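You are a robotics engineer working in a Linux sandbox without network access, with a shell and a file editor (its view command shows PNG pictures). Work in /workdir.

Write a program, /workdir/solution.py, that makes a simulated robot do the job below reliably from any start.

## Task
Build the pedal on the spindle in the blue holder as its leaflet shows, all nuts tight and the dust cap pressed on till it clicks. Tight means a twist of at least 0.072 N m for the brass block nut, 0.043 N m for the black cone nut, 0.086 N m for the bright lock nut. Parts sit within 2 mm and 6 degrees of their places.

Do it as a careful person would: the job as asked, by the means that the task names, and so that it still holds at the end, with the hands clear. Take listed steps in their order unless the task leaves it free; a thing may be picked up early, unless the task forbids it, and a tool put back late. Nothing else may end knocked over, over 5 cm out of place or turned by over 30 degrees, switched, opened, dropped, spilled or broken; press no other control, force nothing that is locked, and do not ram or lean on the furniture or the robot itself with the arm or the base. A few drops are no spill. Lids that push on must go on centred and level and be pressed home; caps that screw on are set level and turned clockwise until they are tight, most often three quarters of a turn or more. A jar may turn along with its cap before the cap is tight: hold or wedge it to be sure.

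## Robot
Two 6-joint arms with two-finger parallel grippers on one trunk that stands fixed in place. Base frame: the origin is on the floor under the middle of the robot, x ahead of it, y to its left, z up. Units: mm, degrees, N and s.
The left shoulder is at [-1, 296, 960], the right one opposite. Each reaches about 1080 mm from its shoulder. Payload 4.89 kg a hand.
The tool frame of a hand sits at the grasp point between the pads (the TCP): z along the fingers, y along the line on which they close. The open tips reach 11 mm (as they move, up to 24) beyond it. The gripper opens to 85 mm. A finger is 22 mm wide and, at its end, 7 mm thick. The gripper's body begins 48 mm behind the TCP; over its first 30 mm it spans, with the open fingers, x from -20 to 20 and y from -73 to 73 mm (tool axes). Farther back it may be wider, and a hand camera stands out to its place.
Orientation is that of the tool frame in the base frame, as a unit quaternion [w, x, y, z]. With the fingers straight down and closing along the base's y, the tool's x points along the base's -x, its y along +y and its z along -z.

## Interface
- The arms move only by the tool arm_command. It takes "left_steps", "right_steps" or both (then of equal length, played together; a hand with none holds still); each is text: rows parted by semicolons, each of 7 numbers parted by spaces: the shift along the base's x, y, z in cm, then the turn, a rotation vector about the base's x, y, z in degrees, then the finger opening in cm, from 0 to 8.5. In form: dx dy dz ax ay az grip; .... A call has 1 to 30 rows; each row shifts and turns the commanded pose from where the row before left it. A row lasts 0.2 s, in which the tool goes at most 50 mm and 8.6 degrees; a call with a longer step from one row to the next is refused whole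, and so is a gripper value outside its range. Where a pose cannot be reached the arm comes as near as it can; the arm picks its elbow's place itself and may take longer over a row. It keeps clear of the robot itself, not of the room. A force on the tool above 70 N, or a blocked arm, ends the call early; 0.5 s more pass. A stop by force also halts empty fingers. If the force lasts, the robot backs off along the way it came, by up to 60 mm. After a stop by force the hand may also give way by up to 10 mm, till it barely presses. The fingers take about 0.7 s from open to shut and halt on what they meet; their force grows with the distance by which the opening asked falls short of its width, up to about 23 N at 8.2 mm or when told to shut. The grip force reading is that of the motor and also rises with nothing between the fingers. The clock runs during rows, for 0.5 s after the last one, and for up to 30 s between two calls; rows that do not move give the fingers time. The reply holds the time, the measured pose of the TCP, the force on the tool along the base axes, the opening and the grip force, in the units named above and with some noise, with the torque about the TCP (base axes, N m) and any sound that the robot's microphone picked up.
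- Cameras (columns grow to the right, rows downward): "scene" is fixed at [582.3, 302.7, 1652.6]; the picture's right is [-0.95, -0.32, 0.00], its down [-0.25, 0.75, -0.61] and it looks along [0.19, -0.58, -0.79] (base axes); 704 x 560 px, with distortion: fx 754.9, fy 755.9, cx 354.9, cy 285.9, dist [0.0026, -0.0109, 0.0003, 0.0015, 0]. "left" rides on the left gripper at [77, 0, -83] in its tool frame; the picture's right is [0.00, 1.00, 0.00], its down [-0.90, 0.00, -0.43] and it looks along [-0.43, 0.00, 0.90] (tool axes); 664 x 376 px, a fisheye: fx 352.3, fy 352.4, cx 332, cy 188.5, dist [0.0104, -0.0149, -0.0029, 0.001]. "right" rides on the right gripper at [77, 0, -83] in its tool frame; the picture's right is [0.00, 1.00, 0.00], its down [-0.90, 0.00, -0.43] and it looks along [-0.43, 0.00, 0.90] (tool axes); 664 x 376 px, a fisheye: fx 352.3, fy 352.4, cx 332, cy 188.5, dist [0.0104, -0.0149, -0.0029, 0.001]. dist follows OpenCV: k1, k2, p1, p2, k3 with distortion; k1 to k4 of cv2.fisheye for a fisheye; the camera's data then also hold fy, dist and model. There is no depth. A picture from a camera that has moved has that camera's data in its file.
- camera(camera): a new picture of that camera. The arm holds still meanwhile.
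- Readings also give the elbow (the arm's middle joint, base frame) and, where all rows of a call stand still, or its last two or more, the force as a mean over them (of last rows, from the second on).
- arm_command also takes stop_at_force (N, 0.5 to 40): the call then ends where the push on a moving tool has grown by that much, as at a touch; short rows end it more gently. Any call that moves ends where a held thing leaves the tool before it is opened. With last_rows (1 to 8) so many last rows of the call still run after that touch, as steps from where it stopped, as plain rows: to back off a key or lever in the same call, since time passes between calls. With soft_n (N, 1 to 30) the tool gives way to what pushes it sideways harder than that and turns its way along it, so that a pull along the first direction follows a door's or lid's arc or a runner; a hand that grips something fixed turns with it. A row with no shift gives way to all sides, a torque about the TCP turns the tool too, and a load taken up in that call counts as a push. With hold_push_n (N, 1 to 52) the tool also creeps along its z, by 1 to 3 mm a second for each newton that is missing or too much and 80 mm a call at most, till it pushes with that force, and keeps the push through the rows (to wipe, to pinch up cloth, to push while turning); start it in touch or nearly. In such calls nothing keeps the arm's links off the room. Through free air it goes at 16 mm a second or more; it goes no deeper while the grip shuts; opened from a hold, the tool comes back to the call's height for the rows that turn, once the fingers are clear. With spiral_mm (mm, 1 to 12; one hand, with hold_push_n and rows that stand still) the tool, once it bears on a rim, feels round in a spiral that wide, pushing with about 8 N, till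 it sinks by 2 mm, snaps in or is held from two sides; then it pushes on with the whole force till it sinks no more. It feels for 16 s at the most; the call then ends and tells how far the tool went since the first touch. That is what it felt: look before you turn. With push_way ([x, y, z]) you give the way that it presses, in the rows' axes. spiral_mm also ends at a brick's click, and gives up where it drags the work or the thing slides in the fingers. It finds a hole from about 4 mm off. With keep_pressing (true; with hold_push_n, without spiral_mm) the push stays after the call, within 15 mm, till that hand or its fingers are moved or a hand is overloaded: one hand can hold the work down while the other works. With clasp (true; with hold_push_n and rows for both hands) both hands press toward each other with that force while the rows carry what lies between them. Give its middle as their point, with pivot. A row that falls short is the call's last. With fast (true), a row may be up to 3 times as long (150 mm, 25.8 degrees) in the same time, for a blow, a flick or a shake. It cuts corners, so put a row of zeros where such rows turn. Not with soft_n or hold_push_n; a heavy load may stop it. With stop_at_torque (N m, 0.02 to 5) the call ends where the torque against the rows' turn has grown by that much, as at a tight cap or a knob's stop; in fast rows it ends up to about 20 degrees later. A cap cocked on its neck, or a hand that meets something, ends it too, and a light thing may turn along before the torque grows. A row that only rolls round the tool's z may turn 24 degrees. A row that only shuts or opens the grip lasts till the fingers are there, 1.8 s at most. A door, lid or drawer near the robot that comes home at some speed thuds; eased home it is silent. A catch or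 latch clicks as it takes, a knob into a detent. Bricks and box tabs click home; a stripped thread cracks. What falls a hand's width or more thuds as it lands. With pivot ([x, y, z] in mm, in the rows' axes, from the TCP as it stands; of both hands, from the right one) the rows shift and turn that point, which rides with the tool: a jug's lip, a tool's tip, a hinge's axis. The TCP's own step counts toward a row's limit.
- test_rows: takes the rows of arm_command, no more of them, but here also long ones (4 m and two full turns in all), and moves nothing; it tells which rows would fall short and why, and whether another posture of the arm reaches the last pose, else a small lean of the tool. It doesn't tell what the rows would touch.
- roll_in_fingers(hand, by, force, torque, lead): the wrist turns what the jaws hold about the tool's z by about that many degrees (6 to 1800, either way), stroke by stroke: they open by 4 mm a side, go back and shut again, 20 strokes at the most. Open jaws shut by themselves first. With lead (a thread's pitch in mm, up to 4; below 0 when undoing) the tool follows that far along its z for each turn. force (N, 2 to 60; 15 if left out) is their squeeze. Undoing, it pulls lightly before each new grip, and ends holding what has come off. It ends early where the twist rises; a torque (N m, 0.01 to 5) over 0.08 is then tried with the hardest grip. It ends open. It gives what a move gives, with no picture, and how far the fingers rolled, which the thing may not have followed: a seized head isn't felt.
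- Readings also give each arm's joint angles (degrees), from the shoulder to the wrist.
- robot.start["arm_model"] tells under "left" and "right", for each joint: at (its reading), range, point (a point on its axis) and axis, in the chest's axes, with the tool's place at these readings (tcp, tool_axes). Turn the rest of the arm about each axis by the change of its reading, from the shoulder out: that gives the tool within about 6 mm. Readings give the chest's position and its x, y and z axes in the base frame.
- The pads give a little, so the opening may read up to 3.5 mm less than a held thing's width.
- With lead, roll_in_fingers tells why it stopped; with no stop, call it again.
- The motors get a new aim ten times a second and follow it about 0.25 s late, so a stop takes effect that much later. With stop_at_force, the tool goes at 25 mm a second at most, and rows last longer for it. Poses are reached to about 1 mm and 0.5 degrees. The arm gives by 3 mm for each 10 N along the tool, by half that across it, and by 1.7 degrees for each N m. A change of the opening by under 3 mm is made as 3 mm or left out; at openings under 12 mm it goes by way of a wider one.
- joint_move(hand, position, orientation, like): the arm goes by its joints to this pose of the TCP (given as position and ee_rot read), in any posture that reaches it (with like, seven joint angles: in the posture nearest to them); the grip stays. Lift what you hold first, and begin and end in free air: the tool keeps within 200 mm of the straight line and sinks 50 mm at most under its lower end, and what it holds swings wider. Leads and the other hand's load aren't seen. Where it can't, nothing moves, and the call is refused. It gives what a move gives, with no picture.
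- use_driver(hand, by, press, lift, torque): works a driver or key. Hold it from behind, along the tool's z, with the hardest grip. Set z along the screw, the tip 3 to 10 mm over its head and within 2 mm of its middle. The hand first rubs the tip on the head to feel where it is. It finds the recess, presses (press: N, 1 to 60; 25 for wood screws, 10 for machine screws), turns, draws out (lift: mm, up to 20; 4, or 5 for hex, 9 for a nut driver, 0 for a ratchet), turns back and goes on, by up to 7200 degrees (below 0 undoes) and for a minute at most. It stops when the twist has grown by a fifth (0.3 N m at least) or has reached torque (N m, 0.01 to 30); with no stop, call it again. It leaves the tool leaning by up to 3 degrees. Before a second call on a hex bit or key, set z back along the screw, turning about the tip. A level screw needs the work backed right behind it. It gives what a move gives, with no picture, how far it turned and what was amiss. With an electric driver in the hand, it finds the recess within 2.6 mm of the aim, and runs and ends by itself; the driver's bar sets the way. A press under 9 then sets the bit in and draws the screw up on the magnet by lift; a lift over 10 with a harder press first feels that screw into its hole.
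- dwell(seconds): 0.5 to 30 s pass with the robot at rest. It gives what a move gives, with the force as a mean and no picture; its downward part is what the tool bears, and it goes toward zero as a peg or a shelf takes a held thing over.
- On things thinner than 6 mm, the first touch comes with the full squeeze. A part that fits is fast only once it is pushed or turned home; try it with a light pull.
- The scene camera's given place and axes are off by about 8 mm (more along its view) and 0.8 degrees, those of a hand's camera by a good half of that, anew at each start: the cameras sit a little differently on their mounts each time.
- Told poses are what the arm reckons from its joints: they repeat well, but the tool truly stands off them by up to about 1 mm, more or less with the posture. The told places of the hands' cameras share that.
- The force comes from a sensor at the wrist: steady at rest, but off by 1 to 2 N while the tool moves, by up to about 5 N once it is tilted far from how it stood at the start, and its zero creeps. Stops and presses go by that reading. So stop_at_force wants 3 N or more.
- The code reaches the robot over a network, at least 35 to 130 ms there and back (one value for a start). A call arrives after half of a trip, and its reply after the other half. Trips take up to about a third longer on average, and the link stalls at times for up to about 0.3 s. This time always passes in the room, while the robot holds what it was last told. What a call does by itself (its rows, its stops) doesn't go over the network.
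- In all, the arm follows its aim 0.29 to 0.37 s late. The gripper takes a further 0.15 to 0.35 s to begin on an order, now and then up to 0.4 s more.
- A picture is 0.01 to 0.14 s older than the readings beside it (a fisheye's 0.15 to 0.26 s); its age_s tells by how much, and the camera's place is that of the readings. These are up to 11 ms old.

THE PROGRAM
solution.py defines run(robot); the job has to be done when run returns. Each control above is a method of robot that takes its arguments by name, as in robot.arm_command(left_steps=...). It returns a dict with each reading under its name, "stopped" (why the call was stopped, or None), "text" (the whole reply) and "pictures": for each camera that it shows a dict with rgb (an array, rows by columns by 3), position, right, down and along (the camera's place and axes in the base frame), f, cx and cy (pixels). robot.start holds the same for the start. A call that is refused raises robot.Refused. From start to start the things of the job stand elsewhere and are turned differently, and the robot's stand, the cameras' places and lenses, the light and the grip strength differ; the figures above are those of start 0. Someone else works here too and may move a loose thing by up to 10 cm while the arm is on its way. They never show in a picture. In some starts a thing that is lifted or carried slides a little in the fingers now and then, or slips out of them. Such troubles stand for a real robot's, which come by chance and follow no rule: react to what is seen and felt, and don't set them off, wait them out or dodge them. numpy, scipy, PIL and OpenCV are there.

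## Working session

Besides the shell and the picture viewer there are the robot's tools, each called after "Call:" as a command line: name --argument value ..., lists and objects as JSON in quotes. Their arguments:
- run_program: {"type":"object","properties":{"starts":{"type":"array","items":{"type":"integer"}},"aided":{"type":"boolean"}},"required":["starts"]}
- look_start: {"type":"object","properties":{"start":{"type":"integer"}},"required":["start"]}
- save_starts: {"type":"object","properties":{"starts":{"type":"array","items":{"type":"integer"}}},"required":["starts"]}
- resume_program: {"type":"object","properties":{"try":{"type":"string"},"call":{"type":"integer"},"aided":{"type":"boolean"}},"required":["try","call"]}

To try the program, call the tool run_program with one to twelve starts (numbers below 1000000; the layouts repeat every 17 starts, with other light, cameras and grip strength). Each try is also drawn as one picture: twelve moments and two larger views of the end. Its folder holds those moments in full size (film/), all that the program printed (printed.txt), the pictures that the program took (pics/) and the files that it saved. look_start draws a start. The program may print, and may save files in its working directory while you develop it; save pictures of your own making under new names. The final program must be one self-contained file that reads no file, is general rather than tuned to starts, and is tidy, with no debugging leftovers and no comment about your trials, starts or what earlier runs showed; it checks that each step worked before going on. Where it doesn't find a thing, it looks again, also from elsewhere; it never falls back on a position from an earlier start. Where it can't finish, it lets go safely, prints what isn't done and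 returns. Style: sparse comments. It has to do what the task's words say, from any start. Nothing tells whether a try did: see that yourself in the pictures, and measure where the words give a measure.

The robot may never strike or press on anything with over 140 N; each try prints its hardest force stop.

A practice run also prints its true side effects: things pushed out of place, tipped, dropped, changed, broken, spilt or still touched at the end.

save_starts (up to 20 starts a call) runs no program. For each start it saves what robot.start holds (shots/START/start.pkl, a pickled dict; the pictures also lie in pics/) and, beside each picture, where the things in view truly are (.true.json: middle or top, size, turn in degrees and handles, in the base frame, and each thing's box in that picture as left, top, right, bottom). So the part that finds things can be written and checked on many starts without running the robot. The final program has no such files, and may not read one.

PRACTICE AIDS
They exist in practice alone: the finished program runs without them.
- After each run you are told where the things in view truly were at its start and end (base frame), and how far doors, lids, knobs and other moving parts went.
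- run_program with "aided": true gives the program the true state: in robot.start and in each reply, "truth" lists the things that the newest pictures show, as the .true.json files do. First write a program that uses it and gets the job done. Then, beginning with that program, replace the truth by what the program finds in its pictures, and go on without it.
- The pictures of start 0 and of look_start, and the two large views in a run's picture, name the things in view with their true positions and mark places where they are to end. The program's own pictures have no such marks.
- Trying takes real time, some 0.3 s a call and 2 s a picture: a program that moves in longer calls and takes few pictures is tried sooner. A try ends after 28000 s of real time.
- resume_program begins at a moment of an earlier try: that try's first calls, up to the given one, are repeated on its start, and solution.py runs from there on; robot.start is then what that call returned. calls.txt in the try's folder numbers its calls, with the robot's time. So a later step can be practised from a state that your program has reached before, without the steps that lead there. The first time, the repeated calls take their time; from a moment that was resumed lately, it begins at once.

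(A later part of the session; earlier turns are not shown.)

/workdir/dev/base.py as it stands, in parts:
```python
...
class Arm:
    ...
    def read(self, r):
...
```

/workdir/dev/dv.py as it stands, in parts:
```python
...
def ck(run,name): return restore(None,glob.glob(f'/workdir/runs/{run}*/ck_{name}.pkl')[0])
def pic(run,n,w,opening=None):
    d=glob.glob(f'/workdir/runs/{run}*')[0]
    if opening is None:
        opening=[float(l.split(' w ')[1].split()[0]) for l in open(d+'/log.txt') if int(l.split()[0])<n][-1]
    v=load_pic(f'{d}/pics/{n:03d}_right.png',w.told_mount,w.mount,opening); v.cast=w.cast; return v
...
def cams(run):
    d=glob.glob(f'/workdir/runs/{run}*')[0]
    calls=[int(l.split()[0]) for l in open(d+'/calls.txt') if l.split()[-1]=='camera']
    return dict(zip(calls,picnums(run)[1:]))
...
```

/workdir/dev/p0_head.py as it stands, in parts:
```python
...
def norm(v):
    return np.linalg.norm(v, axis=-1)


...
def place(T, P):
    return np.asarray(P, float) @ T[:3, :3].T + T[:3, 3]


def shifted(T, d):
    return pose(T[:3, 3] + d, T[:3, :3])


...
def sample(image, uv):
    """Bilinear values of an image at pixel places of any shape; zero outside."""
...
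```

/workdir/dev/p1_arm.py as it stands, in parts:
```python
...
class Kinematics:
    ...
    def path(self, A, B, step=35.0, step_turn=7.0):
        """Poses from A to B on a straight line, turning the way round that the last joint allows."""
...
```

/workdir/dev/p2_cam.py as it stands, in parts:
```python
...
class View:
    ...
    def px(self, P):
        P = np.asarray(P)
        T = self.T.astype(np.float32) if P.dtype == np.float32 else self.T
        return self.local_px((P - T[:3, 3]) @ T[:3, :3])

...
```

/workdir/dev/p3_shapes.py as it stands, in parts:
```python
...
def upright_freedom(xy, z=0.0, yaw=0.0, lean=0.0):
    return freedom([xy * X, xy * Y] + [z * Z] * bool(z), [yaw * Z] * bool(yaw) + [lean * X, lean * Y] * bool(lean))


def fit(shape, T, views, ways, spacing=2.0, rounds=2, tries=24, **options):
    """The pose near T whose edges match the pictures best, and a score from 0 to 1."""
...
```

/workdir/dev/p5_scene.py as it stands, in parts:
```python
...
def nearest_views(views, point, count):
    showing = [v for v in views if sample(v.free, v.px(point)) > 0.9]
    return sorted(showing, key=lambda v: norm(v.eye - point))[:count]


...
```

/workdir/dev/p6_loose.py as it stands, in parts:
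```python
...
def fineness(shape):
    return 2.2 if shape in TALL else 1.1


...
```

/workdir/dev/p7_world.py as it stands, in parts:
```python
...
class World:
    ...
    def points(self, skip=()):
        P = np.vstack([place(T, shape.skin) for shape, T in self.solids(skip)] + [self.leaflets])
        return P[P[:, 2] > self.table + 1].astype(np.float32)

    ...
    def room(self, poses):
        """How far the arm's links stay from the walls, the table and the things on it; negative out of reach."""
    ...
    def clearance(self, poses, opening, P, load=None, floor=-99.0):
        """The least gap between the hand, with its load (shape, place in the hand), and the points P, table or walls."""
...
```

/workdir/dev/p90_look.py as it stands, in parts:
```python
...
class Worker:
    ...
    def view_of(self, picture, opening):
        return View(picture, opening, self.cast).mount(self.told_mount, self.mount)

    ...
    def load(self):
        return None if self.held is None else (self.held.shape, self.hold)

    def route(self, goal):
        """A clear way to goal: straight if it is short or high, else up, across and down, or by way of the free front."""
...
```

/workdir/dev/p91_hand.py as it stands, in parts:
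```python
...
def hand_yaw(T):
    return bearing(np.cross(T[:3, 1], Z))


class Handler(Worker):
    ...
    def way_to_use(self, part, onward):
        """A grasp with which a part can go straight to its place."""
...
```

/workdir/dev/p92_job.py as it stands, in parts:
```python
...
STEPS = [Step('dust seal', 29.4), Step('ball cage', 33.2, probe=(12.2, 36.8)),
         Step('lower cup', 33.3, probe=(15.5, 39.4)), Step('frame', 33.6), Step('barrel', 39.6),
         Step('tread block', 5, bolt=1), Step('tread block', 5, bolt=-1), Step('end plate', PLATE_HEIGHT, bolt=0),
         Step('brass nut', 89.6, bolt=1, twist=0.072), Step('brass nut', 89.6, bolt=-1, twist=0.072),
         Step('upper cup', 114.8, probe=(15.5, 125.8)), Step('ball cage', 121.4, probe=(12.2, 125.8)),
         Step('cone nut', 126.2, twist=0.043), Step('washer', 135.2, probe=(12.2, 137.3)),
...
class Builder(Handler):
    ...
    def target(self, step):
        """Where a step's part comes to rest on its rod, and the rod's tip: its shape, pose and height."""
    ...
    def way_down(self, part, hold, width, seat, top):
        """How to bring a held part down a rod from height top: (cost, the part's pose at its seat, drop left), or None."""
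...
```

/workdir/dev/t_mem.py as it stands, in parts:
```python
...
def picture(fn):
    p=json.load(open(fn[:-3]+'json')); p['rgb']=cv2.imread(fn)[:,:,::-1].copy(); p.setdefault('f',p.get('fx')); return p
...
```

```bash
cd /workdir; ls runs/067_start87 | head -30; ls runs/067_start87/pics | wc -l; cat dev/lg.sh; cat dev/dbg.py; bash dev/lg.sh 067_start87 104 116 | cut -c1-260; echo; bash dev/lg.sh 067_start85 140 151 | cut -c1-260
```

```text
calls.txt
ck_prep.n
ck_prep.pkl
ck_seal.n
ck_seal.pkl
ck_survey.n
ck_survey.pkl
film
film.png
log.txt
ov_001.png
ov_002.png
ov_003.png
ov_004.png
ov_005.png
ov_006.png
ov_007.png
ov_008.png
ov_009.png
ov_010.png
ov_011.png
ov_012.png
ov_013.png
ov_014.png
ov_015.png
ov_016.png
ov_017.png
ov_018.png
ov_019.png
ov_020.png
184
#!/bin/bash
awk -v a=$2 -v b=$3 '$1>=a && $1<=b' /workdir/runs/$1*/log.txt | sed -E "s/arm_command \{'right_steps': '([0-9]+) rows [^']*'/\1r/; s/stopped in row ([0-9]+) \(right hand\)/ST\1/; s/\| \{\}//; s/\| None//; s/'//g" | cut -c1-${4:-170}
import pickle, os, glob, time
np.set_printoptions(precision=2, suppress=True, linewidth=170, legacy='1.25')
class Counted:
    def __init__(s, robot, n=0, limit=300): s.__dict__.update(r=robot, n=n, left=limit, t0=time.time(), start=robot.start, Refused=robot.Refused)
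    last = {}
    def __getattr__(s, k):
        f = getattr(s.r, k)
        def g(**kw):
            s.n += 1; s.left -= 1
            if s.left < 0 or time.time() - s.t0 > 16000: raise SystemExit('call or time limit')
            out = f(**kw)
            if k != 'camera':
                s.last = out
                odd = [l for l in out['text'].splitlines() if not l.startswith(('left', 'right', 'chest', 'clock')) and 'changed by as much' not in l and 'grew' not in l and 'torque' not in l and 'stops so far' not in l and 'arm so far' not in l]
                if odd: print('  !!', s.n, odd)
                with open('log.txt', 'a') as fh:
                    fh.write('%d %.1f %s %s -> p %s w %s F %s M %s | %s | %s\n' % (s.n, out.get('clock', 0), k, {a: (b if not isinstance(b, str) else '%d rows %s' % (b.count(';') + 1, b[:50])) for a, b in kw.items()},
                        out.get('right_position'), out.get('right_gripper_width'), out.get('right_mean force', out.get('right_wrist_force')), out.get('right_moment'), out.get('stopped'),
                        {a: b for a, b in out.items() if not a.startswith(('left', 'right', 'chest')) and a not in ('text', 'pictures', 'clock', 'stopped', 'truth')}))
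                if out.get('truth'):
                    with open('truth.txt', 'a') as fh:
                        fh.write('%d %s\n' % (s.n, [(t['name'].split()[-1], *[round(v) for v in t['centre']], round(t['yaw']), t.get('tilt')) for t in out['truth'] if t['centre'][2] > 768 and t['name'].split()[-1] in ('frame', 'block', 'cup', 'barrel', 'plate', 'nut')]))
            return out
        return g
class _P(pickle.Pickler):
    def persistent_id(s, o):
        if isinstance(o, Counted): return 'robot'
        if isinstance(o, Shape):
            for k, v in globals().items():
                if v is o: return k
        if isinstance(o, type) and globals().get(o.__name__) is o and o.__module__ == __name__: return o.__name__
        return None
def save(w, name):
    with open('ck_%s.pkl' % name, 'wb') as f: _P(f).dump(w)
    print('CK', name, 'call', w.robot.n, getattr(w.robot, 'last', {}).get('clock'))
    open('ck_%s.n' % name, 'w').write(str(w.robot.n))
def restore(robot, path):
    class U(pickle.Unpickler):
        def persistent_load(s, k): return robot if k == 'robot' else globals()[k]
    if robot is not None: robot.n = int(open(path[:-3] + 'n').read())
    w = U(open(path, 'rb')).load(); w.world.tree_key = None
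    return w
def overlay(view,items,centre,half=40,S=5,gamma=.7,spacing=1.5):
    u=np.round(view.px(centre)).astype(int)
    A=np.array([[S,0,S*(half-u[0])],[0,S,S*(half-u[1])]],float)
    im=cv2.warpAffine(np.ascontiguousarray(view.rgb[:,:,::-1]),A,(int(2*half*S),int(2*half*S)),flags=cv2.INTER_CUBIC)
    im=(255*(im/255.)**gamma).astype(np.uint8)
    for k,(sh,T) in enumerate(items):
        P,_=sh.edges(place(inv(T),view.eye),spacing)
        for q in view.px(place(T,P))@A[:,:2].T+A[:,2]:
            cv2.circle(im,tuple(np.round(q*16).astype(int)),12,[(0,0,255),(0,255,0),(255,0,255),(255,255,0)][k%4],-1,cv2.LINE_AA,4)
    return im[::-1,::-1].copy()
SHOWN = [0]
def show(label, view, items, centre=None, half=None):
    sh, T = items[0]
    centre = place(T, sh.middle) if centre is None else centre
    half = half or int(np.clip(norm(sh.size) * 0.7 * 350 / norm(view.eye - centre) + 12, 40, 180))
    im = overlay(view, items, centre, half, 180 / half, spacing=max(1.2, half / 35))
    cv2.putText(im, label, (3, 14), 0, .45, (0, 255, 255)); SHOWN[0] += 1
    cv2.imwrite('ov_%03d.png' % SHOWN[0], im)
104 163.1 1r} -> p [664.0, -275.8, 848.8] w 60.0 F [-1.23, -0.45, -0.16] M [0.0, -0.19, 0.01]  
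106 166.2 11r} -> p [659.6, -262.3, 848.8] w 60.0 F [0.7, 0.2, 0.4] M [-0.08, 0.07, -0.04]  
107 167.0 1r} -> p [659.5, -262.2, 848.9] w 60.0 F [0.5, -0.06, 0.21] M [-0.05, 0.06, -0.01]  
109 172.9 1r} -> p [659.5, -262.2, 848.9] w 26.0 F [0.51, -0.06, 0.2] M [-0.05, 0.07, -0.03]  
110 176.4 2r} -> p [659.5, -262.2, 848.9] w 26.0 F [0.54, -0.13, 0.23] M [-0.04, 0.06, -0.03]  
111 180.1 15r, stop_at_force: 15} -> p [660.3, -261.6, 922.9] w 26.0 F [0.2, 0.1, 0.5] M [-0.03, 0.03, -0.01]  
112 181.5 1r} -> p [660.2, -261.6, 923.0] w 60.0 F [0.22, 0.04, 0.37] M [-0.06, 0.03, -0.03]  
113 185.2 15r} -> p [496.3, -454.9, 816.6] w 60.0 F [0.8, -0.4, 1.1] M [0.04, 0.12, 0.01]  
114 186.0 1r} -> p [496.4, -455.1, 816.3] w 60.0 F [0.85, -0.17, 0.83] M [0.02, 0.11, 0.01]  
116 188.8 10r} -> p [478.2, -461.4, 817.5] w 60.0 F [0.6, -0.3, 0.1] M [0.04, 0.1, -0.06]  

140 266.7 29r} -> p [758.1, -445.6, 826.2] w 26.0 F [1.5, 0.5, 0.9] M [0.06, 0.19, -0.13]  
141 267.7 1r} -> p [758.0, -445.6, 826.2] w 26.0 F [1.55, 0.47, 0.92] M [0.05, 0.18, -0.13]  
143 270.2 8r, stop_at_force: 6} -> p [758.1, -444.9, 789.0] w 26.0 F [1.8, 0.7, 0.4] M [-0.03, 0.23, -0.15]  
144 272.0 5r, stop_at_force: 6} -> p [757.9, -445.0, 783.2] w 26.0 F [1.8, 0.5, 0.5] M [0.02, 0.23, -0.15]  
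145 273.4 3r, stop_at_force: 6} -> p [757.8, -444.9, 780.6] w 26.0 F [1.8, 0.5, 0.8] M [0.03, 0.23, -0.14]  
146 274.7 1r} -> p [757.7, -444.9, 780.6] w 15.7 F [1.88, 0.62, 0.63] M [-0.01, 0.22, -0.13]  
147 275.9 2r} -> p [757.7, -444.9, 780.6] w 15.7 F [1.85, 0.59, 0.62] M [-0.01, 0.23, -0.14]  
148 277.6 4r, stop_at_force: 20} -> p [758.2, -444.7, 790.4] w 8.1 F [1.3, 0.7, 0.3] M [-0.02, 0.17, -0.14] | ST4: the held thing left the tool; the commanded pose is now
149 278.8 2r} -> p [758.2, -444.7, 790.3] w 8.1 F [1.44, 0.75, 0.27] M [-0.03, 0.19, -0.15]  
150 284.9 27r, stop_at_force: 15} -> p [758.2, -444.2, 922.8] w 8.1 F [1.4, 0.8, 0.2] M [-0.04, 0.18, -0.14]  
151 286.9 1r} -> p [758.4, -444.4, 922.7] w 84.8 F [1.45, 0.71, 0.2] M [-0.04, 0.21, -0.16]  
```

```bash
cd /workdir/dev; cat > t_87.py <<'E'
from dv import *
w=ck('067_start87','seal'); world=w.world
print('arm',w.arm.p, hand_yaw(w.arm.T), w.arm.joints, 'room', world.room(w.arm.T))
part=w.part('ball cage'); step=STEPS[1]
seat,_,_,top=w.target(step)
plan=w.way_to_use(part,lambda h,wd:w.way_down(part,h,wd,seat,top))
goal=shifted(part.T@plan[0].G,plan[2]*45)
P=world.points()
for op in (60,26.4): print(op,'start clr',world.clearance(w.arm.T,op,P),'goal',world.clearance(goal,op,P),world.room(goal))
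w.arm.grip=w.arm.width=26.4
print(w.route(goal))
for d in range(0,80,6): print(d, world.clearance(shifted(w.arm.T,d*Z),26.4,P).round(1),world.clearance(shifted(w.arm.T,d*Z),60,P).round(1), world.room(shifted(w.arm.T,d*Z)).round(1))
print(world.holder[:3,3])
E
PYTHONPATH=. timeout 200 python t_87.py; cat mont.py; grep -n "" ../runs/067_start87/calls.txt | sed -n 100,122p | cut -c1-80; ls ../runs/067_start87/ov_* | wc -l
```

```text
import sys, cv2, numpy as np
def mont(ims, cols, out, scale=1.0, rot=False):
    ims=[cv2.imread(i) if isinstance(i,str) else i for i in ims]
    if rot: ims=[i[::-1,::-1] for i in ims]
    if scale!=1: ims=[cv2.resize(i,None,fx=scale,fy=scale,interpolation=cv2.INTER_CUBIC if scale>1 else cv2.INTER_AREA) for i in ims]
    h=max(i.shape[0] for i in ims); w=max(i.shape[1] for i in ims)
    rows=-(-len(ims)//cols)
    M=np.zeros((rows*h,cols*w,3),np.uint8)
    for k,i in enumerate(ims):
        if i.ndim==2: i=np.dstack([i]*3)
        M[k//cols*h:k//cols*h+i.shape[0],k%cols*w:k%cols*w+i.shape[1]]=i
    cv2.imwrite(out,M)
if __name__=='__main__':
    mont(sys.argv[5:],int(sys.argv[2]),sys.argv[1],float(sys.argv[3]),sys.argv[4]=='r')
100:100 154.7 s arm_command
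101:101 156.1 s arm_command
102:102 157.3 s arm_command
103:103 162.3 s arm_command
104:104 163.1 s arm_command
105:105 163.1 s camera
106:106 166.2 s arm_command
107:107 167.0 s arm_command
108:108 167.1 s camera
109:109 172.9 s arm_command
110:110 176.4 s arm_command
111:111 180.1 s arm_command
112:112 181.5 s arm_command
113:113 185.2 s arm_command
114:114 186.0 s arm_command
115:115 186.1 s camera
116:116 188.8 s arm_command
117:117 189.6 s arm_command
118:118 189.6 s camera
119:119 192.3 s arm_command
120:120 193.2 s arm_command
121:121 193.2 s camera
122:122 194.7 s arm_command
41Traceback (most recent call last):
  File "/workdir/dev/t_87.py", line 1, in <module>
    from dv import *
  File "/workdir/dev/dv.py", line 2, in <module>
    for f in sorted(glob.glob('/workdir/dev/p[0-9]*_*.py')): exec(compile(open(f).read(), f, 'exec'))
                                                             ~~~~^^^^^^^^^^^^^^^^^^^^^^^^^^^^^^^^^^^^
  File "/workdir/dev/p0_head.py", line 6, in <module>
    import cv2
ModuleNotFoundError: No module named 'cv2'
```

```bash
cd /workdir/dev; echo $PYTHONPATH; timeout 200 python t_87.py; R=../runs/067_start87; python mont.py ../pics/m.png 4 0.8 n $R/ov_00[4-9].png $R/ov_01[01].png
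```

```text
arm [ 659.5 -262.2  848.9] -30.32536245963792 [9.9, 28.8, 0.0, 116.2, 170.4, 109.8, 35.8] room 150.57812630234525
  choose ball cage 312 (1.2, 16.4, 'pitch', -35, 'on pad', array([-7.5,  0. , -2.4]), 90, 26.4, array([0., 0., 1.]))
60 start clr 15.0 goal 15.0 107.7588121652829
26.4 start clr 3.7147415 goal 15.0 107.7588121652829
NoneTraceback (most recent call last):
  File "/workdir/dev/t_87.py", line 12, in <module>
    for d in range(0,80,6): print(d, world.clearance(shifted(w.arm.T,d*Z),26.4,P).round(1),world.clearance(shifted(w.arm.T,d*Z),60,P).round(1), world.room(shifted(w.arm.T,d*Z)).round(1))
                                                                                           ^^^^^^^^^^^^^^^^^^^^^^^^^^^^^^^^^^^^^^^^^^^^^^^^
AttributeError: 'float' object has no attribute 'round'
```

View /workdir/pics/m.png

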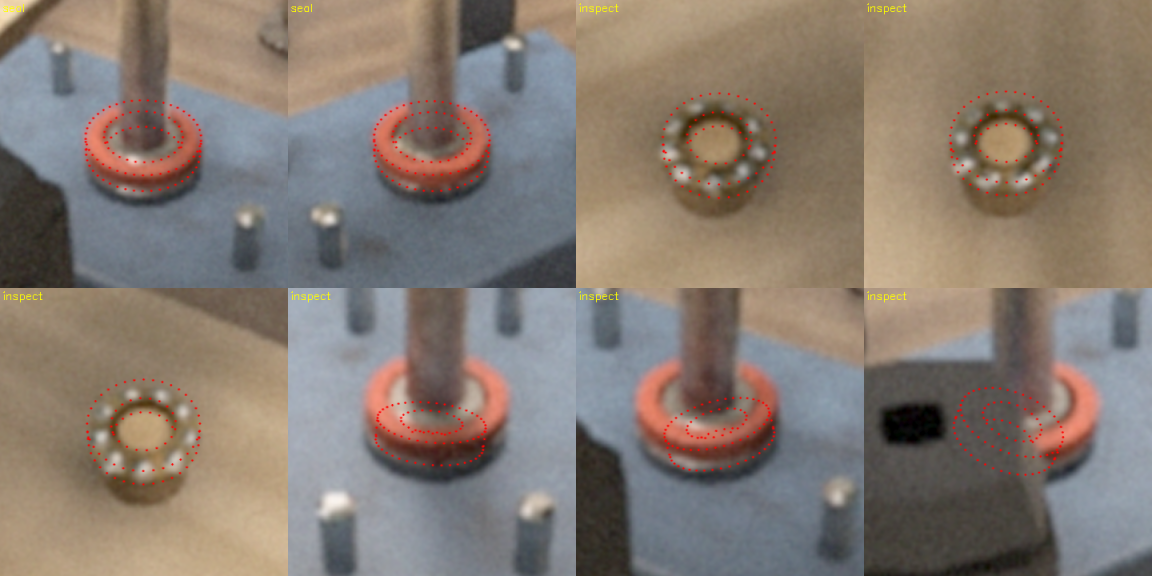

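```bash
cd /workdir/dev; sed -n 1,90p p2_cam.py; sed -n '/^class Shape/,$p' p3_shapes.py; grep -l "dropped \[" ../runs/*/printed.txt | while read f; do d=$(dirname $f); echo $d $(ls $d/pics 2>/dev/null | wc -l) $(ls $d/ck_*.pkl 2>/dev/null | wc -l); done
```

```text
# ---------------------------------------------------------------- the hand camera

def pad_tip(opening):
    """How far the fingertips reach beyond the tool point at an opening."""
    return np.sqrt(57.1 ** 2 - (opening / 2 - 6.3) ** 2) - 33.25


class View:
    """One picture of the fisheye hand camera."""

    def __init__(self, picture, opening, cast=0):
        u, _, vt = np.linalg.svd(np.array([picture['right'], picture['down'], picture['along']], float).T)
        self.told = pose(picture['position'], u @ vt)
        self.T = self.told
        self.picture, self.rgb, self.opening = picture, np.asarray(picture['rgb']), opening
        self.f = np.float32([picture['f'], picture.get('fy', picture['f'])])
        self.middle = np.float32([picture['cx'], picture['cy']])
        self.k = np.float32(picture['dist'])
        self.tool, self.changed, self.cast = None, 1.0, cast
        self.free = self.open = np.ones(self.rgb.shape[:2], np.float32)

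    def soft(self):
        return cv2.GaussianBlur(self.rgb.astype(np.float32), (0, 0), 0.6)

    @property
    def colour(self):
        red, green, blue = np.log(self.soft() + 8).transpose(2, 0, 1)
        return np.dstack([(red + green + blue) / 3, red - blue, green - (red + blue) / 2]) - self.cast

    @functools.lru_cache(8)
    def slopes(self):
        soft = self.soft()
        level = 32 * (cv2.GaussianBlur(soft, (0, 0), 4) + 25)
        return cv2.Scharr(soft, -1, 1, 0) / level, cv2.Scharr(soft, -1, 0, 1) / level

    @property
    def eye(self):
        return self.T[:3, 3]

    def bend(self, t):
        t2, k = t * t, self.k
        return 1 + t2 * (k[0] + t2 * (k[1] + t2 * (k[2] + t2 * k[3])))

    def local_px(self, q):
        r = np.sqrt(q[..., 0] ** 2 + q[..., 1] ** 2) + 1e-9
        t = np.minimum(np.arctan2(r, q[..., 2]), 1.4)
        return q[..., :2] * (t * self.bend(t) / r)[..., None] * self.f + self.middle

    def px(self, P):
        P = np.asarray(P)
        T = self.T.astype(np.float32) if P.dtype == np.float32 else self.T
        return self.local_px((P - T[:3, 3]) @ T[:3, :3])

    def local_ray(self, uv):
        a = (np.asarray(uv, float) - self.middle) / self.f
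        t = d = norm(a) + 1e-12
        for _ in range(5):
            t = d / self.bend(t)
        return np.concatenate([a * (np.sin(t) / d)[..., None], np.cos(t)[..., None]], -1)

    def ray(self, uv):
        return self.local_ray(uv) @ self.T[:3, :3].T

    def mount(self, told_mount, true_mount):
        """Places the camera by its calibrated mount and masks the fingers."""
        self.tool = self.told @ inv(told_mount)
        self.T = self.tool @ true_mount
        self.free = np.zeros(self.rgb.shape[:2], np.float32)
        self.free[2:-2, 2:-2] = 1
        half, tip = self.opening / 2, pad_tip(self.opening)
        for side in (-1, 1):
            for x, ys, zs in ((11.5, (half - 0.3, half + 7.5), (tip - 38, tip + 0.5)),
                              (9, (half + 6, half + 13), (tip - 45, tip - 4)),
                              (21, (half - 1, half + 34), (tip - 70, tip - 39))):
                corners = grid(np.linspace(-x, x, 3), side * np.array(ys), np.linspace(*zs, 4)).reshape(-1, 3)
                outline = cv2.convexHull(np.round(self.px(place(self.tool, corners))).astype(np.int32))
                cv2.fillConvexPoly(self.free, outline, 0)
        self.free = self.open = cv2.erode(self.free, np.ones((3, 3), np.uint8))
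        return self

    def compare(self, old, height, known):
        """Marks what has changed since an older picture from the same place, leaving out the known points."""
        ray = self.ray(grid(*map(np.arange, self.free.shape))[..., ::-1])
        uv = old.px(self.eye + ray * (self.eye[2] - height) / np.maximum(-ray[..., 2:], 0.1))
        before, kernel = sample(old.colour, uv), np.ones((3, 3), np.uint8)
        now = self.colour - np.median((self.colour - before)[::4, ::4], (0, 1))
        more, less = np.maximum(now - cv2.dilate(before, kernel), 0), np.maximum(cv2.erode(before, kernel) - now, 0)
        self.changed = np.clip((more @ np.float32([0.3, 2, 2]) + less @ np.float32([1, 2, 2]) - 0.04) / 0.1, 0, 1)
        self.open = self.free * cv2.erode(sample(old.free, uv), kernel)
        for u, v in np.unique(np.round(self.px(known) / 2).astype(int), axis=0) * 2:
class Shape:
    def __init__(self, *solids):
        self.solids = solids
        self.bounds = np.array([np.min([s.bounds[0] for s in solids], 0), np.max([s.bounds[1] for s in solids], 0)])
        self.size = self.bounds[1] - self.bounds[0]
        self.middle = self.bounds.mean(0)

    def __add__(self, other):
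        return Shape(*self.solids, *other.solids)

    def distance(self, P, limit=30.0):
        """Signed distance of points from the shape, cut off at limit."""
        out = np.full(P.shape[:-1], limit)
        for solid in self.solids:
            near = ((P > solid.bounds[0] - limit) & (P < solid.bounds[1] + limit)).all(-1)
            if near.any():
                out[near] = np.minimum(out[near], solid.distance(P[near]))
        return out

    def hides(self, P, eye):
        steps = np.r_[0.4, 0.9, 1.5, 2.2, 3, 4, 5.2, 6.5, np.arange(8, min(norm(self.size) + 10, 150), 2.5)]
        return (self.distance(P[:, None] + steps[:, None] * unit(eye - P)[:, None], 0.0) < -0.12).any(1)

    def edges(self, eye, spacing):
        """The edge points seen from eye, and their directions."""
        found = np.vstack([s.edges(eye, spacing) for s in self.solids])
        found = found[~self.hides(found[:, :3], eye)]
        return found[:, :3], found[:, 3:]

    def skin(self):
        """Points on the surface, a few millimetres apart."""
        found = []
        for solid in self.solids:
            size = solid.bounds[1] - solid.bounds[0]
            step = np.clip(np.sort(size)[1] / 20, 2, 4)
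            P = grid(*[np.linspace(a, b, int(np.ceil((b - a) / step)) + 1) for a, b in solid.bounds.T]).reshape(-1, 3)
            P = P[abs(solid.distance(P)) < step / 2]
            slope = np.stack([solid.distance(P + 0.05 * a) - solid.distance(P - 0.05 * a) for a in np.eye(3)], -1)
            found.append(P - unit(slope) * solid.distance(P)[:, None])
        return np.vstack(found)

    def rim(self):
        """The points that can touch level ground."""
        P = np.vstack([solid.edges(1000 * Z, 1.5)[:, :3] for solid in self.solids])
        return P[ConvexHull(P).vertices]

    def tumbles(self):
        ways = np.vstack([np.eye(3), -np.eye(3), sphere(4000)])
        tree, height = cKDTree(ways), ((self.rim - self.skin.mean(0)) @ ways.T).max(0)
        near = tree.query(ways, 12)[1]
        end = near[np.arange(len(ways)), height[near].argmin(1)]
        for _ in range(7):
            end = end[end]
        return tree, ways[end]

    def settled(self, down):
        """Which of its own directions ends up downward when the shape is let go on the ground with down so."""
        tree, ends = self.tumbles
        return ends[tree.query(down)[1]]


def rod(radius, z0, z1, at=(0, 0)):
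    return Lathe([(0, z0), (radius, z0), (radius, z1), (0, z1)], at)


def tube(inner, outer, z0, z1, at=(0, 0)):
    return Lathe([(inner, z0), (outer, z0), (outer, z1), (inner, z1)], at)


def box(x, y, z0, z1, at=(0, 0)):
    return Prism(np.array([(-1, -1), (1, -1), (1, 1), (-1, 1)]) * [x / 2, y / 2] + at, z0, z1)


def chamfered(x, y, cut):
    quarter = np.array([(x / 2, y / 2 - cut), (x / 2 - cut, y / 2)])
    return np.vstack([quarter, quarter[::-1] * [-1, 1], -quarter, quarter[::-1] * [1, -1]])


def arc(radius, first, last, count, at=(0, 0)):
    t = np.radians(np.linspace(first, last, count))
    return at + radius * np.column_stack([np.cos(t), np.sin(t)])


def hexagon(flats):
    return arc(flats / np.sqrt(3), 0, 300, 6)


# ---------------------------------------------------------------- fitting shapes to pictures

def edge_profiles(view, uv, normal, offsets):
    """How much of an edge lies across each point's normal, at each offset."""
    places = uv[:, None] + offsets[:, None] * normal[:, None]
    gx, gy = (sample(slope, places) for slope in view.slopes())
    nx, ny = normal[:, 0, None, None], normal[:, 1, None, None]
    across, along = norm(gx * nx + gy * ny), norm(gx * ny - gy * nx)
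    strength = np.maximum(across - 0.8 * along - 0.012, 0)
    peak = across / (ndimage.maximum_filter1d(across, 5, axis=1) + 1e-6)
    return strength / (strength + 0.04) * peak ** 6


def projected(view, P, D):
    """Pixel places of edge points, their normals, and how a shift of a point moves it along its normal."""
    uv = view.px(P)
    slope = np.stack([view.px(P + 0.1 * axis) - uv for axis in np.eye(3)], -1) * 10
    along = np.einsum('nij,nj->ni', slope, D)
    normal = unit(along)[:, ::-1] * [1, -1]
    return uv, normal, np.einsum('ni,nij->nj', normal, slope)


def evidence(shape, T, views, reach, spacing, others=(), masked=True):
    """Edge profiles of a placed shape in all views, with their response to its shift (mm) and turn (degrees)."""
    offsets = np.arange(-reach, reach + 0.25, 0.5)
    profiles, responses = [np.zeros((0, len(offsets)))], [np.zeros((0, 6))]
    for view in views:
        P, D = shape.edges(place(inv(T), view.eye), spacing)
        P, D = place(T, P), D @ T[:3, :3].T
        uv, normal, shift = projected(view, P, D)
        keep = sample(view.free if masked else np.ones_like(view.free), uv) > 0.9
        for other, at in others:
            keep[keep] = ~other.hides(place(inv(at), P[keep]), place(inv(at), view.eye))
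        if keep.any():
            profiles.append(edge_profiles(view, uv[keep], normal[keep], offsets))
            responses.append(np.hstack([shift, np.cross(P - place(T, shape.middle), shift) * np.pi / 180])[keep])
    return np.vstack(profiles), np.vstack(responses)


def climb(profiles, J, starts, widths, prior=1.0):
    """Mean-shift ascent from each start, over ever finer blurs; returns the ends and their scores."""
    x, rows, middle = np.array(starts, float), np.arange(len(profiles)), (profiles.shape[1] - 1) / 2

    def at(table):
        index = np.clip(middle + 2 * x @ J.T, 0, 2 * middle - 1e-6)
        low = index.astype(int)
        return table[rows, low] + (index - low) * (table[rows, low + 1] - table[rows, low])

    for width in widths:
        density = ndimage.gaussian_filter1d(profiles, 2 * width, axis=1, mode='constant') * width
        slope = ndimage.gaussian_filter1d(profiles, 2 * width, axis=1, mode='constant', order=1) * 2 * width ** 3
        for _ in range(6):
            H = np.einsum('kn,ni,nj->kij', at(density), J, J, optimize=True) + prior * width ** 2 * np.eye(J.shape[1])
            x += 1.4 * np.linalg.solve(H, (at(slope) @ J - prior * width ** 2 * x)[..., None])[..., 0]
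    return x, at(ndimage.maximum_filter1d(profiles, 3, axis=1)).mean(1)


def freedom(shifts=(), turns=()):
    """The ways a fit may move, as columns: shift vectors (mm) and turn vectors (degrees) of a likely size."""
    return np.array([[*s, 0, 0, 0] for s in shifts] + [[0, 0, 0, *t] for t in turns], float).T


def upright_freedom(xy, z=0.0, yaw=0.0, lean=0.0):
    return freedom([xy * X, xy * Y] + [z * Z] * bool(z), [yaw * Z] * bool(yaw) + [lean * X, lean * Y] * bool(lean))


def fit(shape, T, views, ways, spacing=2.0, rounds=2, tries=24, **options):
    """The pose near T whose edges match the pictures best, and a score from 0 to 1."""
    rng, score = np.random.default_rng(0), 0.0
    for number in range(rounds + 1):
        last = number == rounds
        scale = 0.5 ** number
        distance = min(norm(v.eye - T[:3, 3]) for v in views)
        spread = max(norm(ways[:3].T).max(), norm(ways[3:].T).max() * norm(shape.size) / 115) * scale * 350 / distance
        profiles, J = evidence(shape, T, views, 4 if last else int(np.clip(2.5 * spread + 3, 5, 30)), spacing, **options)
        if len(profiles) < 12:
            return T, 0.0
        starts = rng.normal(size=(1 if last else tries, ways.shape[1])) * scale
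        starts[0] = 0
        widths = [0.9, 0.6] if last else [w for w in (4, 2.5) if w < spread / 1.5] + [1.5, 0.9]
        ends, scores = climb(profiles, J @ ways, starts, widths)
        best = np.argmax(scores - 0.002 * np.sum(ends ** 2, 1))
        move, score = ways @ ends[best], scores[best]
        T = pose(place(T, shape.middle) + move[:3], turn(move[3:]) @ T[:3, :3]) @ pose(-shape.middle)
    return T, score


../runs/023_start0 0 4
../runs/028_start18 0 16
../runs/028_start22 0 10
../runs/028_start30 0 15
../runs/037_start27 0 18
../runs/054_start55 334 18
../runs/067_start85 190 3
../runs/067_start87 184 3
```

```bash
cd /workdir/dev; sed -n 90,157p p2_cam.py | head -40; grep -n -B3 -A3 "dropped \[" ../runs/054_start55/printed.txt | cut -c1-200; cat > t_home.py <<'E'
from dv import *
for run in ('067_start85','067_start87','054_start55'):
    w=ck(run,'survey'); olds=[w.view_of(p,85) for p in w.first_pictures]
    C=cams(run); n0=int(open(f'/workdir/runs/{run}/ck_survey.n').read())
    pairs={}; first=None
    for c,n in C.items():
        if c<=n0: continue
        p=json.load(open(f'/workdir/runs/{run}/pics/{n:03d}_right.json'))
        for k,o in enumerate(olds):
            if k not in pairs and norm(np.array(p['position'])-o.picture['position'])<3 and np.dot(p['right'],o.picture['right'])>.999 and np.dot(p['along'],o.picture['along'])>.999:
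                pairs[k]=(o,pic(run,n,w,85)); first=first or c
    gone=[os.path.basename(f)[3:-2] for f in glob.glob(f'/workdir/runs/{run}/ck_*.n') if int(open(f).read())<first]
    print(run,len(pairs),first,gone)
    for part in w.world.parts[:12]:
        news=nearest_views([v for _,v in pairs.values()],part.middle,6)
        old=[o for v in news for o,u in pairs.values() if u is v]
        T,a=fit(part.shape,part.T,old,upright_freedom(1),fineness(part.shape))
        _,b=fit(part.shape,T,news,upright_freedom(1),fineness(part.shape))
        P=place(T,part.shape.skin)
        d=[];cc=[]
        for o,v in zip(old,news):
            x,y=sample(o.colour,o.px(P)),sample(v.colour,v.px(P))
            x=x-x.mean(0); y=y-y.mean(0)
            cc.append((x*y).sum()/np.sqrt((x*x).sum()*(y*y).sum()))
        print('  %-10s %.2f %.2f ratio %.2f  corr %.2f'%(part.name,a,b,b/a,np.median(cc)),np.round(cc,2))
E
timeout 500 python t_home.py
```

```text
        for u, v in np.unique(np.round(self.px(known) / 2).astype(int), axis=0) * 2:
            cv2.circle(self.open, (int(u), int(v)), 4, 0, -1)
        return self


def seen(views, P):
    """Brightness, warmth and greenness at places P in each view; NaN where a view doesn't show them."""
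    found = np.empty((len(views), *P.shape), np.float32)
    for number, view in enumerate(views):
        uv = view.px(P)
        found[number] = np.where(sample(view.free, uv)[..., None] > 0.9, sample(view.colour, uv), np.nan)
    return found


def share(views, cue, P):
    """The share of the views that show a cue, which was not there before, at places P."""
    total = sum(sample(np.dstack([cue(v) * v.changed * v.open, v.open]).astype(np.float32), v.px(P.astype(np.float32))) for v in views)
    return total[..., 0] / (total[..., 1] + 0.5)


def mosaic(views, P):
    """The median of what the views show at places P."""
    stack = seen(views, P)
    stack.sort(0)
    count = np.isfinite(stack).sum(0, keepdims=True)
    return np.take_along_axis(stack, np.maximum(count - 1, 0) // 2, 0)[0]


def matched_rays(views):
    """Rays to features that pairs of nearby views share: first views, second views and both rays."""
    sift, matcher = cv2.SIFT_create(900, contrastThreshold=0.025), cv2.BFMatcher()
    features = []
    for v in views:
        mask = cv2.erode(v.free, np.ones((21, 21), np.uint8)).astype(np.uint8)
        points, descriptors = sift.detectAndCompute(cv2.cvtColor(v.rgb, cv2.COLOR_RGB2GRAY), mask)
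        features.append((v.local_ray(np.reshape([p.pt for p in points], (-1, 2)) - 0.25), descriptors))
    found = []
    for i, j in itertools.combinations(range(len(views)), 2):
        if min(len(features[i][0]), len(features[j][0])) > 10 and 40 < norm(views[i].eye - views[j].eye) < 260:
            good = [a for a, b in matcher.knnMatch(features[i][1], features[j][1], 2) if a.distance < 0.7 * b.distance]
123-  width 11.2 11 [-0.29  0.37  0.26] [-1.16  1.57  2.4 ]
124-  !! 472 ['stopped in row 5 (right hand): the held thing left the tool; the commanded pose is now the measured one']
125-Trying again: the brass nut has left the fingers
126:  dropped [(0.81, [693.0, -122.0, 755.0], 0.58), (0.52, [862.0, -70.0, 756.0], 0.13), (0.49, [770.0, -239.0, 747.0], 0.23), (0.32, [718.0, -229.0, 750.0], 0.27), (0.25, [808.0, -135.0, 753.0], 0.2
127-  inspect brass nut [ 692.67 -122.16  754.19] [ 0.06 -0.13 -0.75] tilt 88.6 [0.56, 0.56] 0.56
128-  choose brass nut 0 None
129-  choose brass nut 162 (8.5, 12.649999999999999, 'pitch', 89, 'on pad', array([ 5. ,  0. , -3.4]), 62, 22.65, array([0., 0., 1.]))
--
137-  width 11.2 11 [ 0.09 -0.2  -0.24] [-0.75  1.54  2.91]
138-  !! 597 ['heard: thud', 'stopped in row 9 (right hand): the held thing left the tool; the commanded pose is now the measured one']
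139-Trying again: the arm was stopped on its way
140:  dropped [(0.83, [659.0, -325.0, 744.0], 0.6), (0.51, [860.0, -67.0, 750.0], 0.13), (0.5, [770.0, -245.0, 748.0], 0.25), (0.32, [718.0, -229.0, 750.0], 0.3), (0.24, [808.0, -135.0, 753.0], 0.24)]
141-  inspect brass nut [ 658.96 -325.48  743.9 ] [-0.1  -0.32  0.35] tilt 0.0 [0.67] 0.67
142-  choose brass nut 96 (1.6, 11, 'pitch', -35, 'on pad', array([-7.9, -0. , -1.6]), 81, 21, array([0., 0., 1.]))
143-  pre brass nut [0.36 0.4  0.  ] 0.57
067_start85 24 154 ['survey', 'seal', 'prep']
  dust seal  0.48 0.27 ratio 0.55  corr 0.61 [0.6  0.53 0.62 0.65 0.61 0.61]
  ball cage  0.40 0.37 ratio 0.94  corr 0.73 [0.65 0.74 0.73 0.39 0.74 0.88]
  ball cage  0.37 0.38 ratio 1.04  corr 0.80 [0.53 0.56 0.86 0.81 0.8  0.92]
  lower cup  0.44 0.43 ratio 0.99  corr 0.81 [0.82 0.8  0.75 0.88 0.81 0.82]
  upper cup  0.44 0.45 ratio 1.01  corr 0.92 [0.92 0.86 0.94 0.89 0.92 0.94]
  washer     0.43 0.44 ratio 1.03  corr 0.84 [0.88 0.78 0.87 0.95 0.8  0.77]
  cone nut   0.54 0.52 ratio 0.97  corr 0.96 [0.94 0.89 0.97 0.94 0.97 0.98]
  lock nut   0.46 0.45 ratio 0.98  corr 0.86 [0.84 0.7  0.86 0.86 0.94 0.95]
  barrel     0.47 0.47 ratio 1.01  corr 0.98 [0.98 0.97 0.97 0.96 0.98 0.98]
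  end plate  0.69 0.69 ratio 1.01  corr 0.98 [0.97 0.97 0.96 0.99 0.99 0.98]
  brass nut  0.47 0.47 ratio 1.01  corr 0.99 [0.96 0.97 1.   0.99 0.98 0.99]
  brass nut  0.50 0.48 ratio 0.96  corr 0.97 [0.87 0.99 0.97 0.98 0.97 0.98]
067_start87 24 125 ['survey', 'seal', 'prep']
  dust seal  0.50 0.24 ratio 0.47  corr 0.74 [0.65 0.57 0.75 0.76 0.79 0.73]
  ball cage  0.37 0.38 ratio 1.02  corr 0.78 [0.7  0.71 0.88 0.67 0.85 0.86]
  ball cage  0.36 0.34 ratio 0.95  corr 0.72 [0.7  0.86 0.78 0.6  0.74 0.49]
  lower cup  0.46 0.43 ratio 0.93  corr 0.85 [0.77 0.84 0.85 0.93 0.8  0.9 ]
  upper cup  0.40 0.37 ratio 0.93  corr 0.82 [0.7  0.78 0.93 0.87 0.92 0.75]
  washer     0.42 0.42 ratio 1.00  corr 0.82 [0.86 0.93 0.78 0.8  0.79 0.84]
  cone nut   0.53 0.53 ratio 1.00  corr 0.93 [0.91 0.96 0.9  0.92 0.94 0.95]
  lock nut   0.43 0.44 ratio 1.03  corr 0.86 [0.94 0.81 0.91 0.82 0.73 0.93]
  barrel     0.46 0.47 ratio 1.03  corr 0.92 [0.87 0.98 0.98 0.72 0.9  0.94]
  end plate  0.69 0.69 ratio 1.00  corr 0.95 [0.94 0.96 0.94 0.94 0.99 0.97]
  brass nut  0.44 0.44 ratio 1.00  corr 0.98 [0.96 0.98 0.99 0.97 0.98 0.97]
  brass nut  0.44 0.40 ratio 0.92  corr 0.98 [0.93 0.98 0.99 0.58 0.97 0.98]
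054_start55 24 478 ['block2', 'survey', 'cup', 'barrel', 'frame', 'block1', 'plate', 'cage', 'nut1', 'seal', 'prep']
  dust seal  0.55 0.31 ratio 0.57  corr 0.57 [0.71 0.47 0.59 0.64 0.5  0.54]
  ball cage  0.45 0.30 ratio 0.65  corr 0.39 [0.38 0.24 0.52 0.4  0.39 0.26]
  ball cage  0.40 0.38 ratio 0.95  corr 0.68 [0.55 0.93 0.74 0.63 0.57 0.87]
  lower cup  0.50 0.29 ratio 0.59  corr 0.05 [ 0.84 -0.01 -0.11  0.08  0.02  0.22]
  upper cup  0.48 0.49 ratio 1.03  corr 0.90 [0.94 0.96 0.78 0.85 0.91 0.89]
  washer     0.47 0.47 ratio 1.01  corr 0.87 [0.93 0.94 0.74 0.93 0.79 0.82]
  cone nut   0.56 0.58 ratio 1.02  corr 0.92 [0.94 0.93 0.91 0.95 0.92 0.92]
  lock nut   0.50 0.50 ratio 1.01  corr 0.87 [0.92 0.75 0.96 0.81 0.9  0.85]
  barrel     0.48 0.13 ratio 0.27  corr 0.05 [-0.03  0.12  0.1  -0.03  0.52 -0.01]
  end plate  0.72 0.09 ratio 0.12  corr 0.18 [0.18 0.18 0.15 0.08 0.37 0.19]
  brass nut  0.53 0.19 ratio 0.36  corr 0.38 [0.45 0.42 0.38 0.25 0.32 0.38]
  brass nut  0.53 0.25 ratio 0.46  corr 0.05 [-0.12 -0.11  0.19  0.02  0.15  0.09]
```

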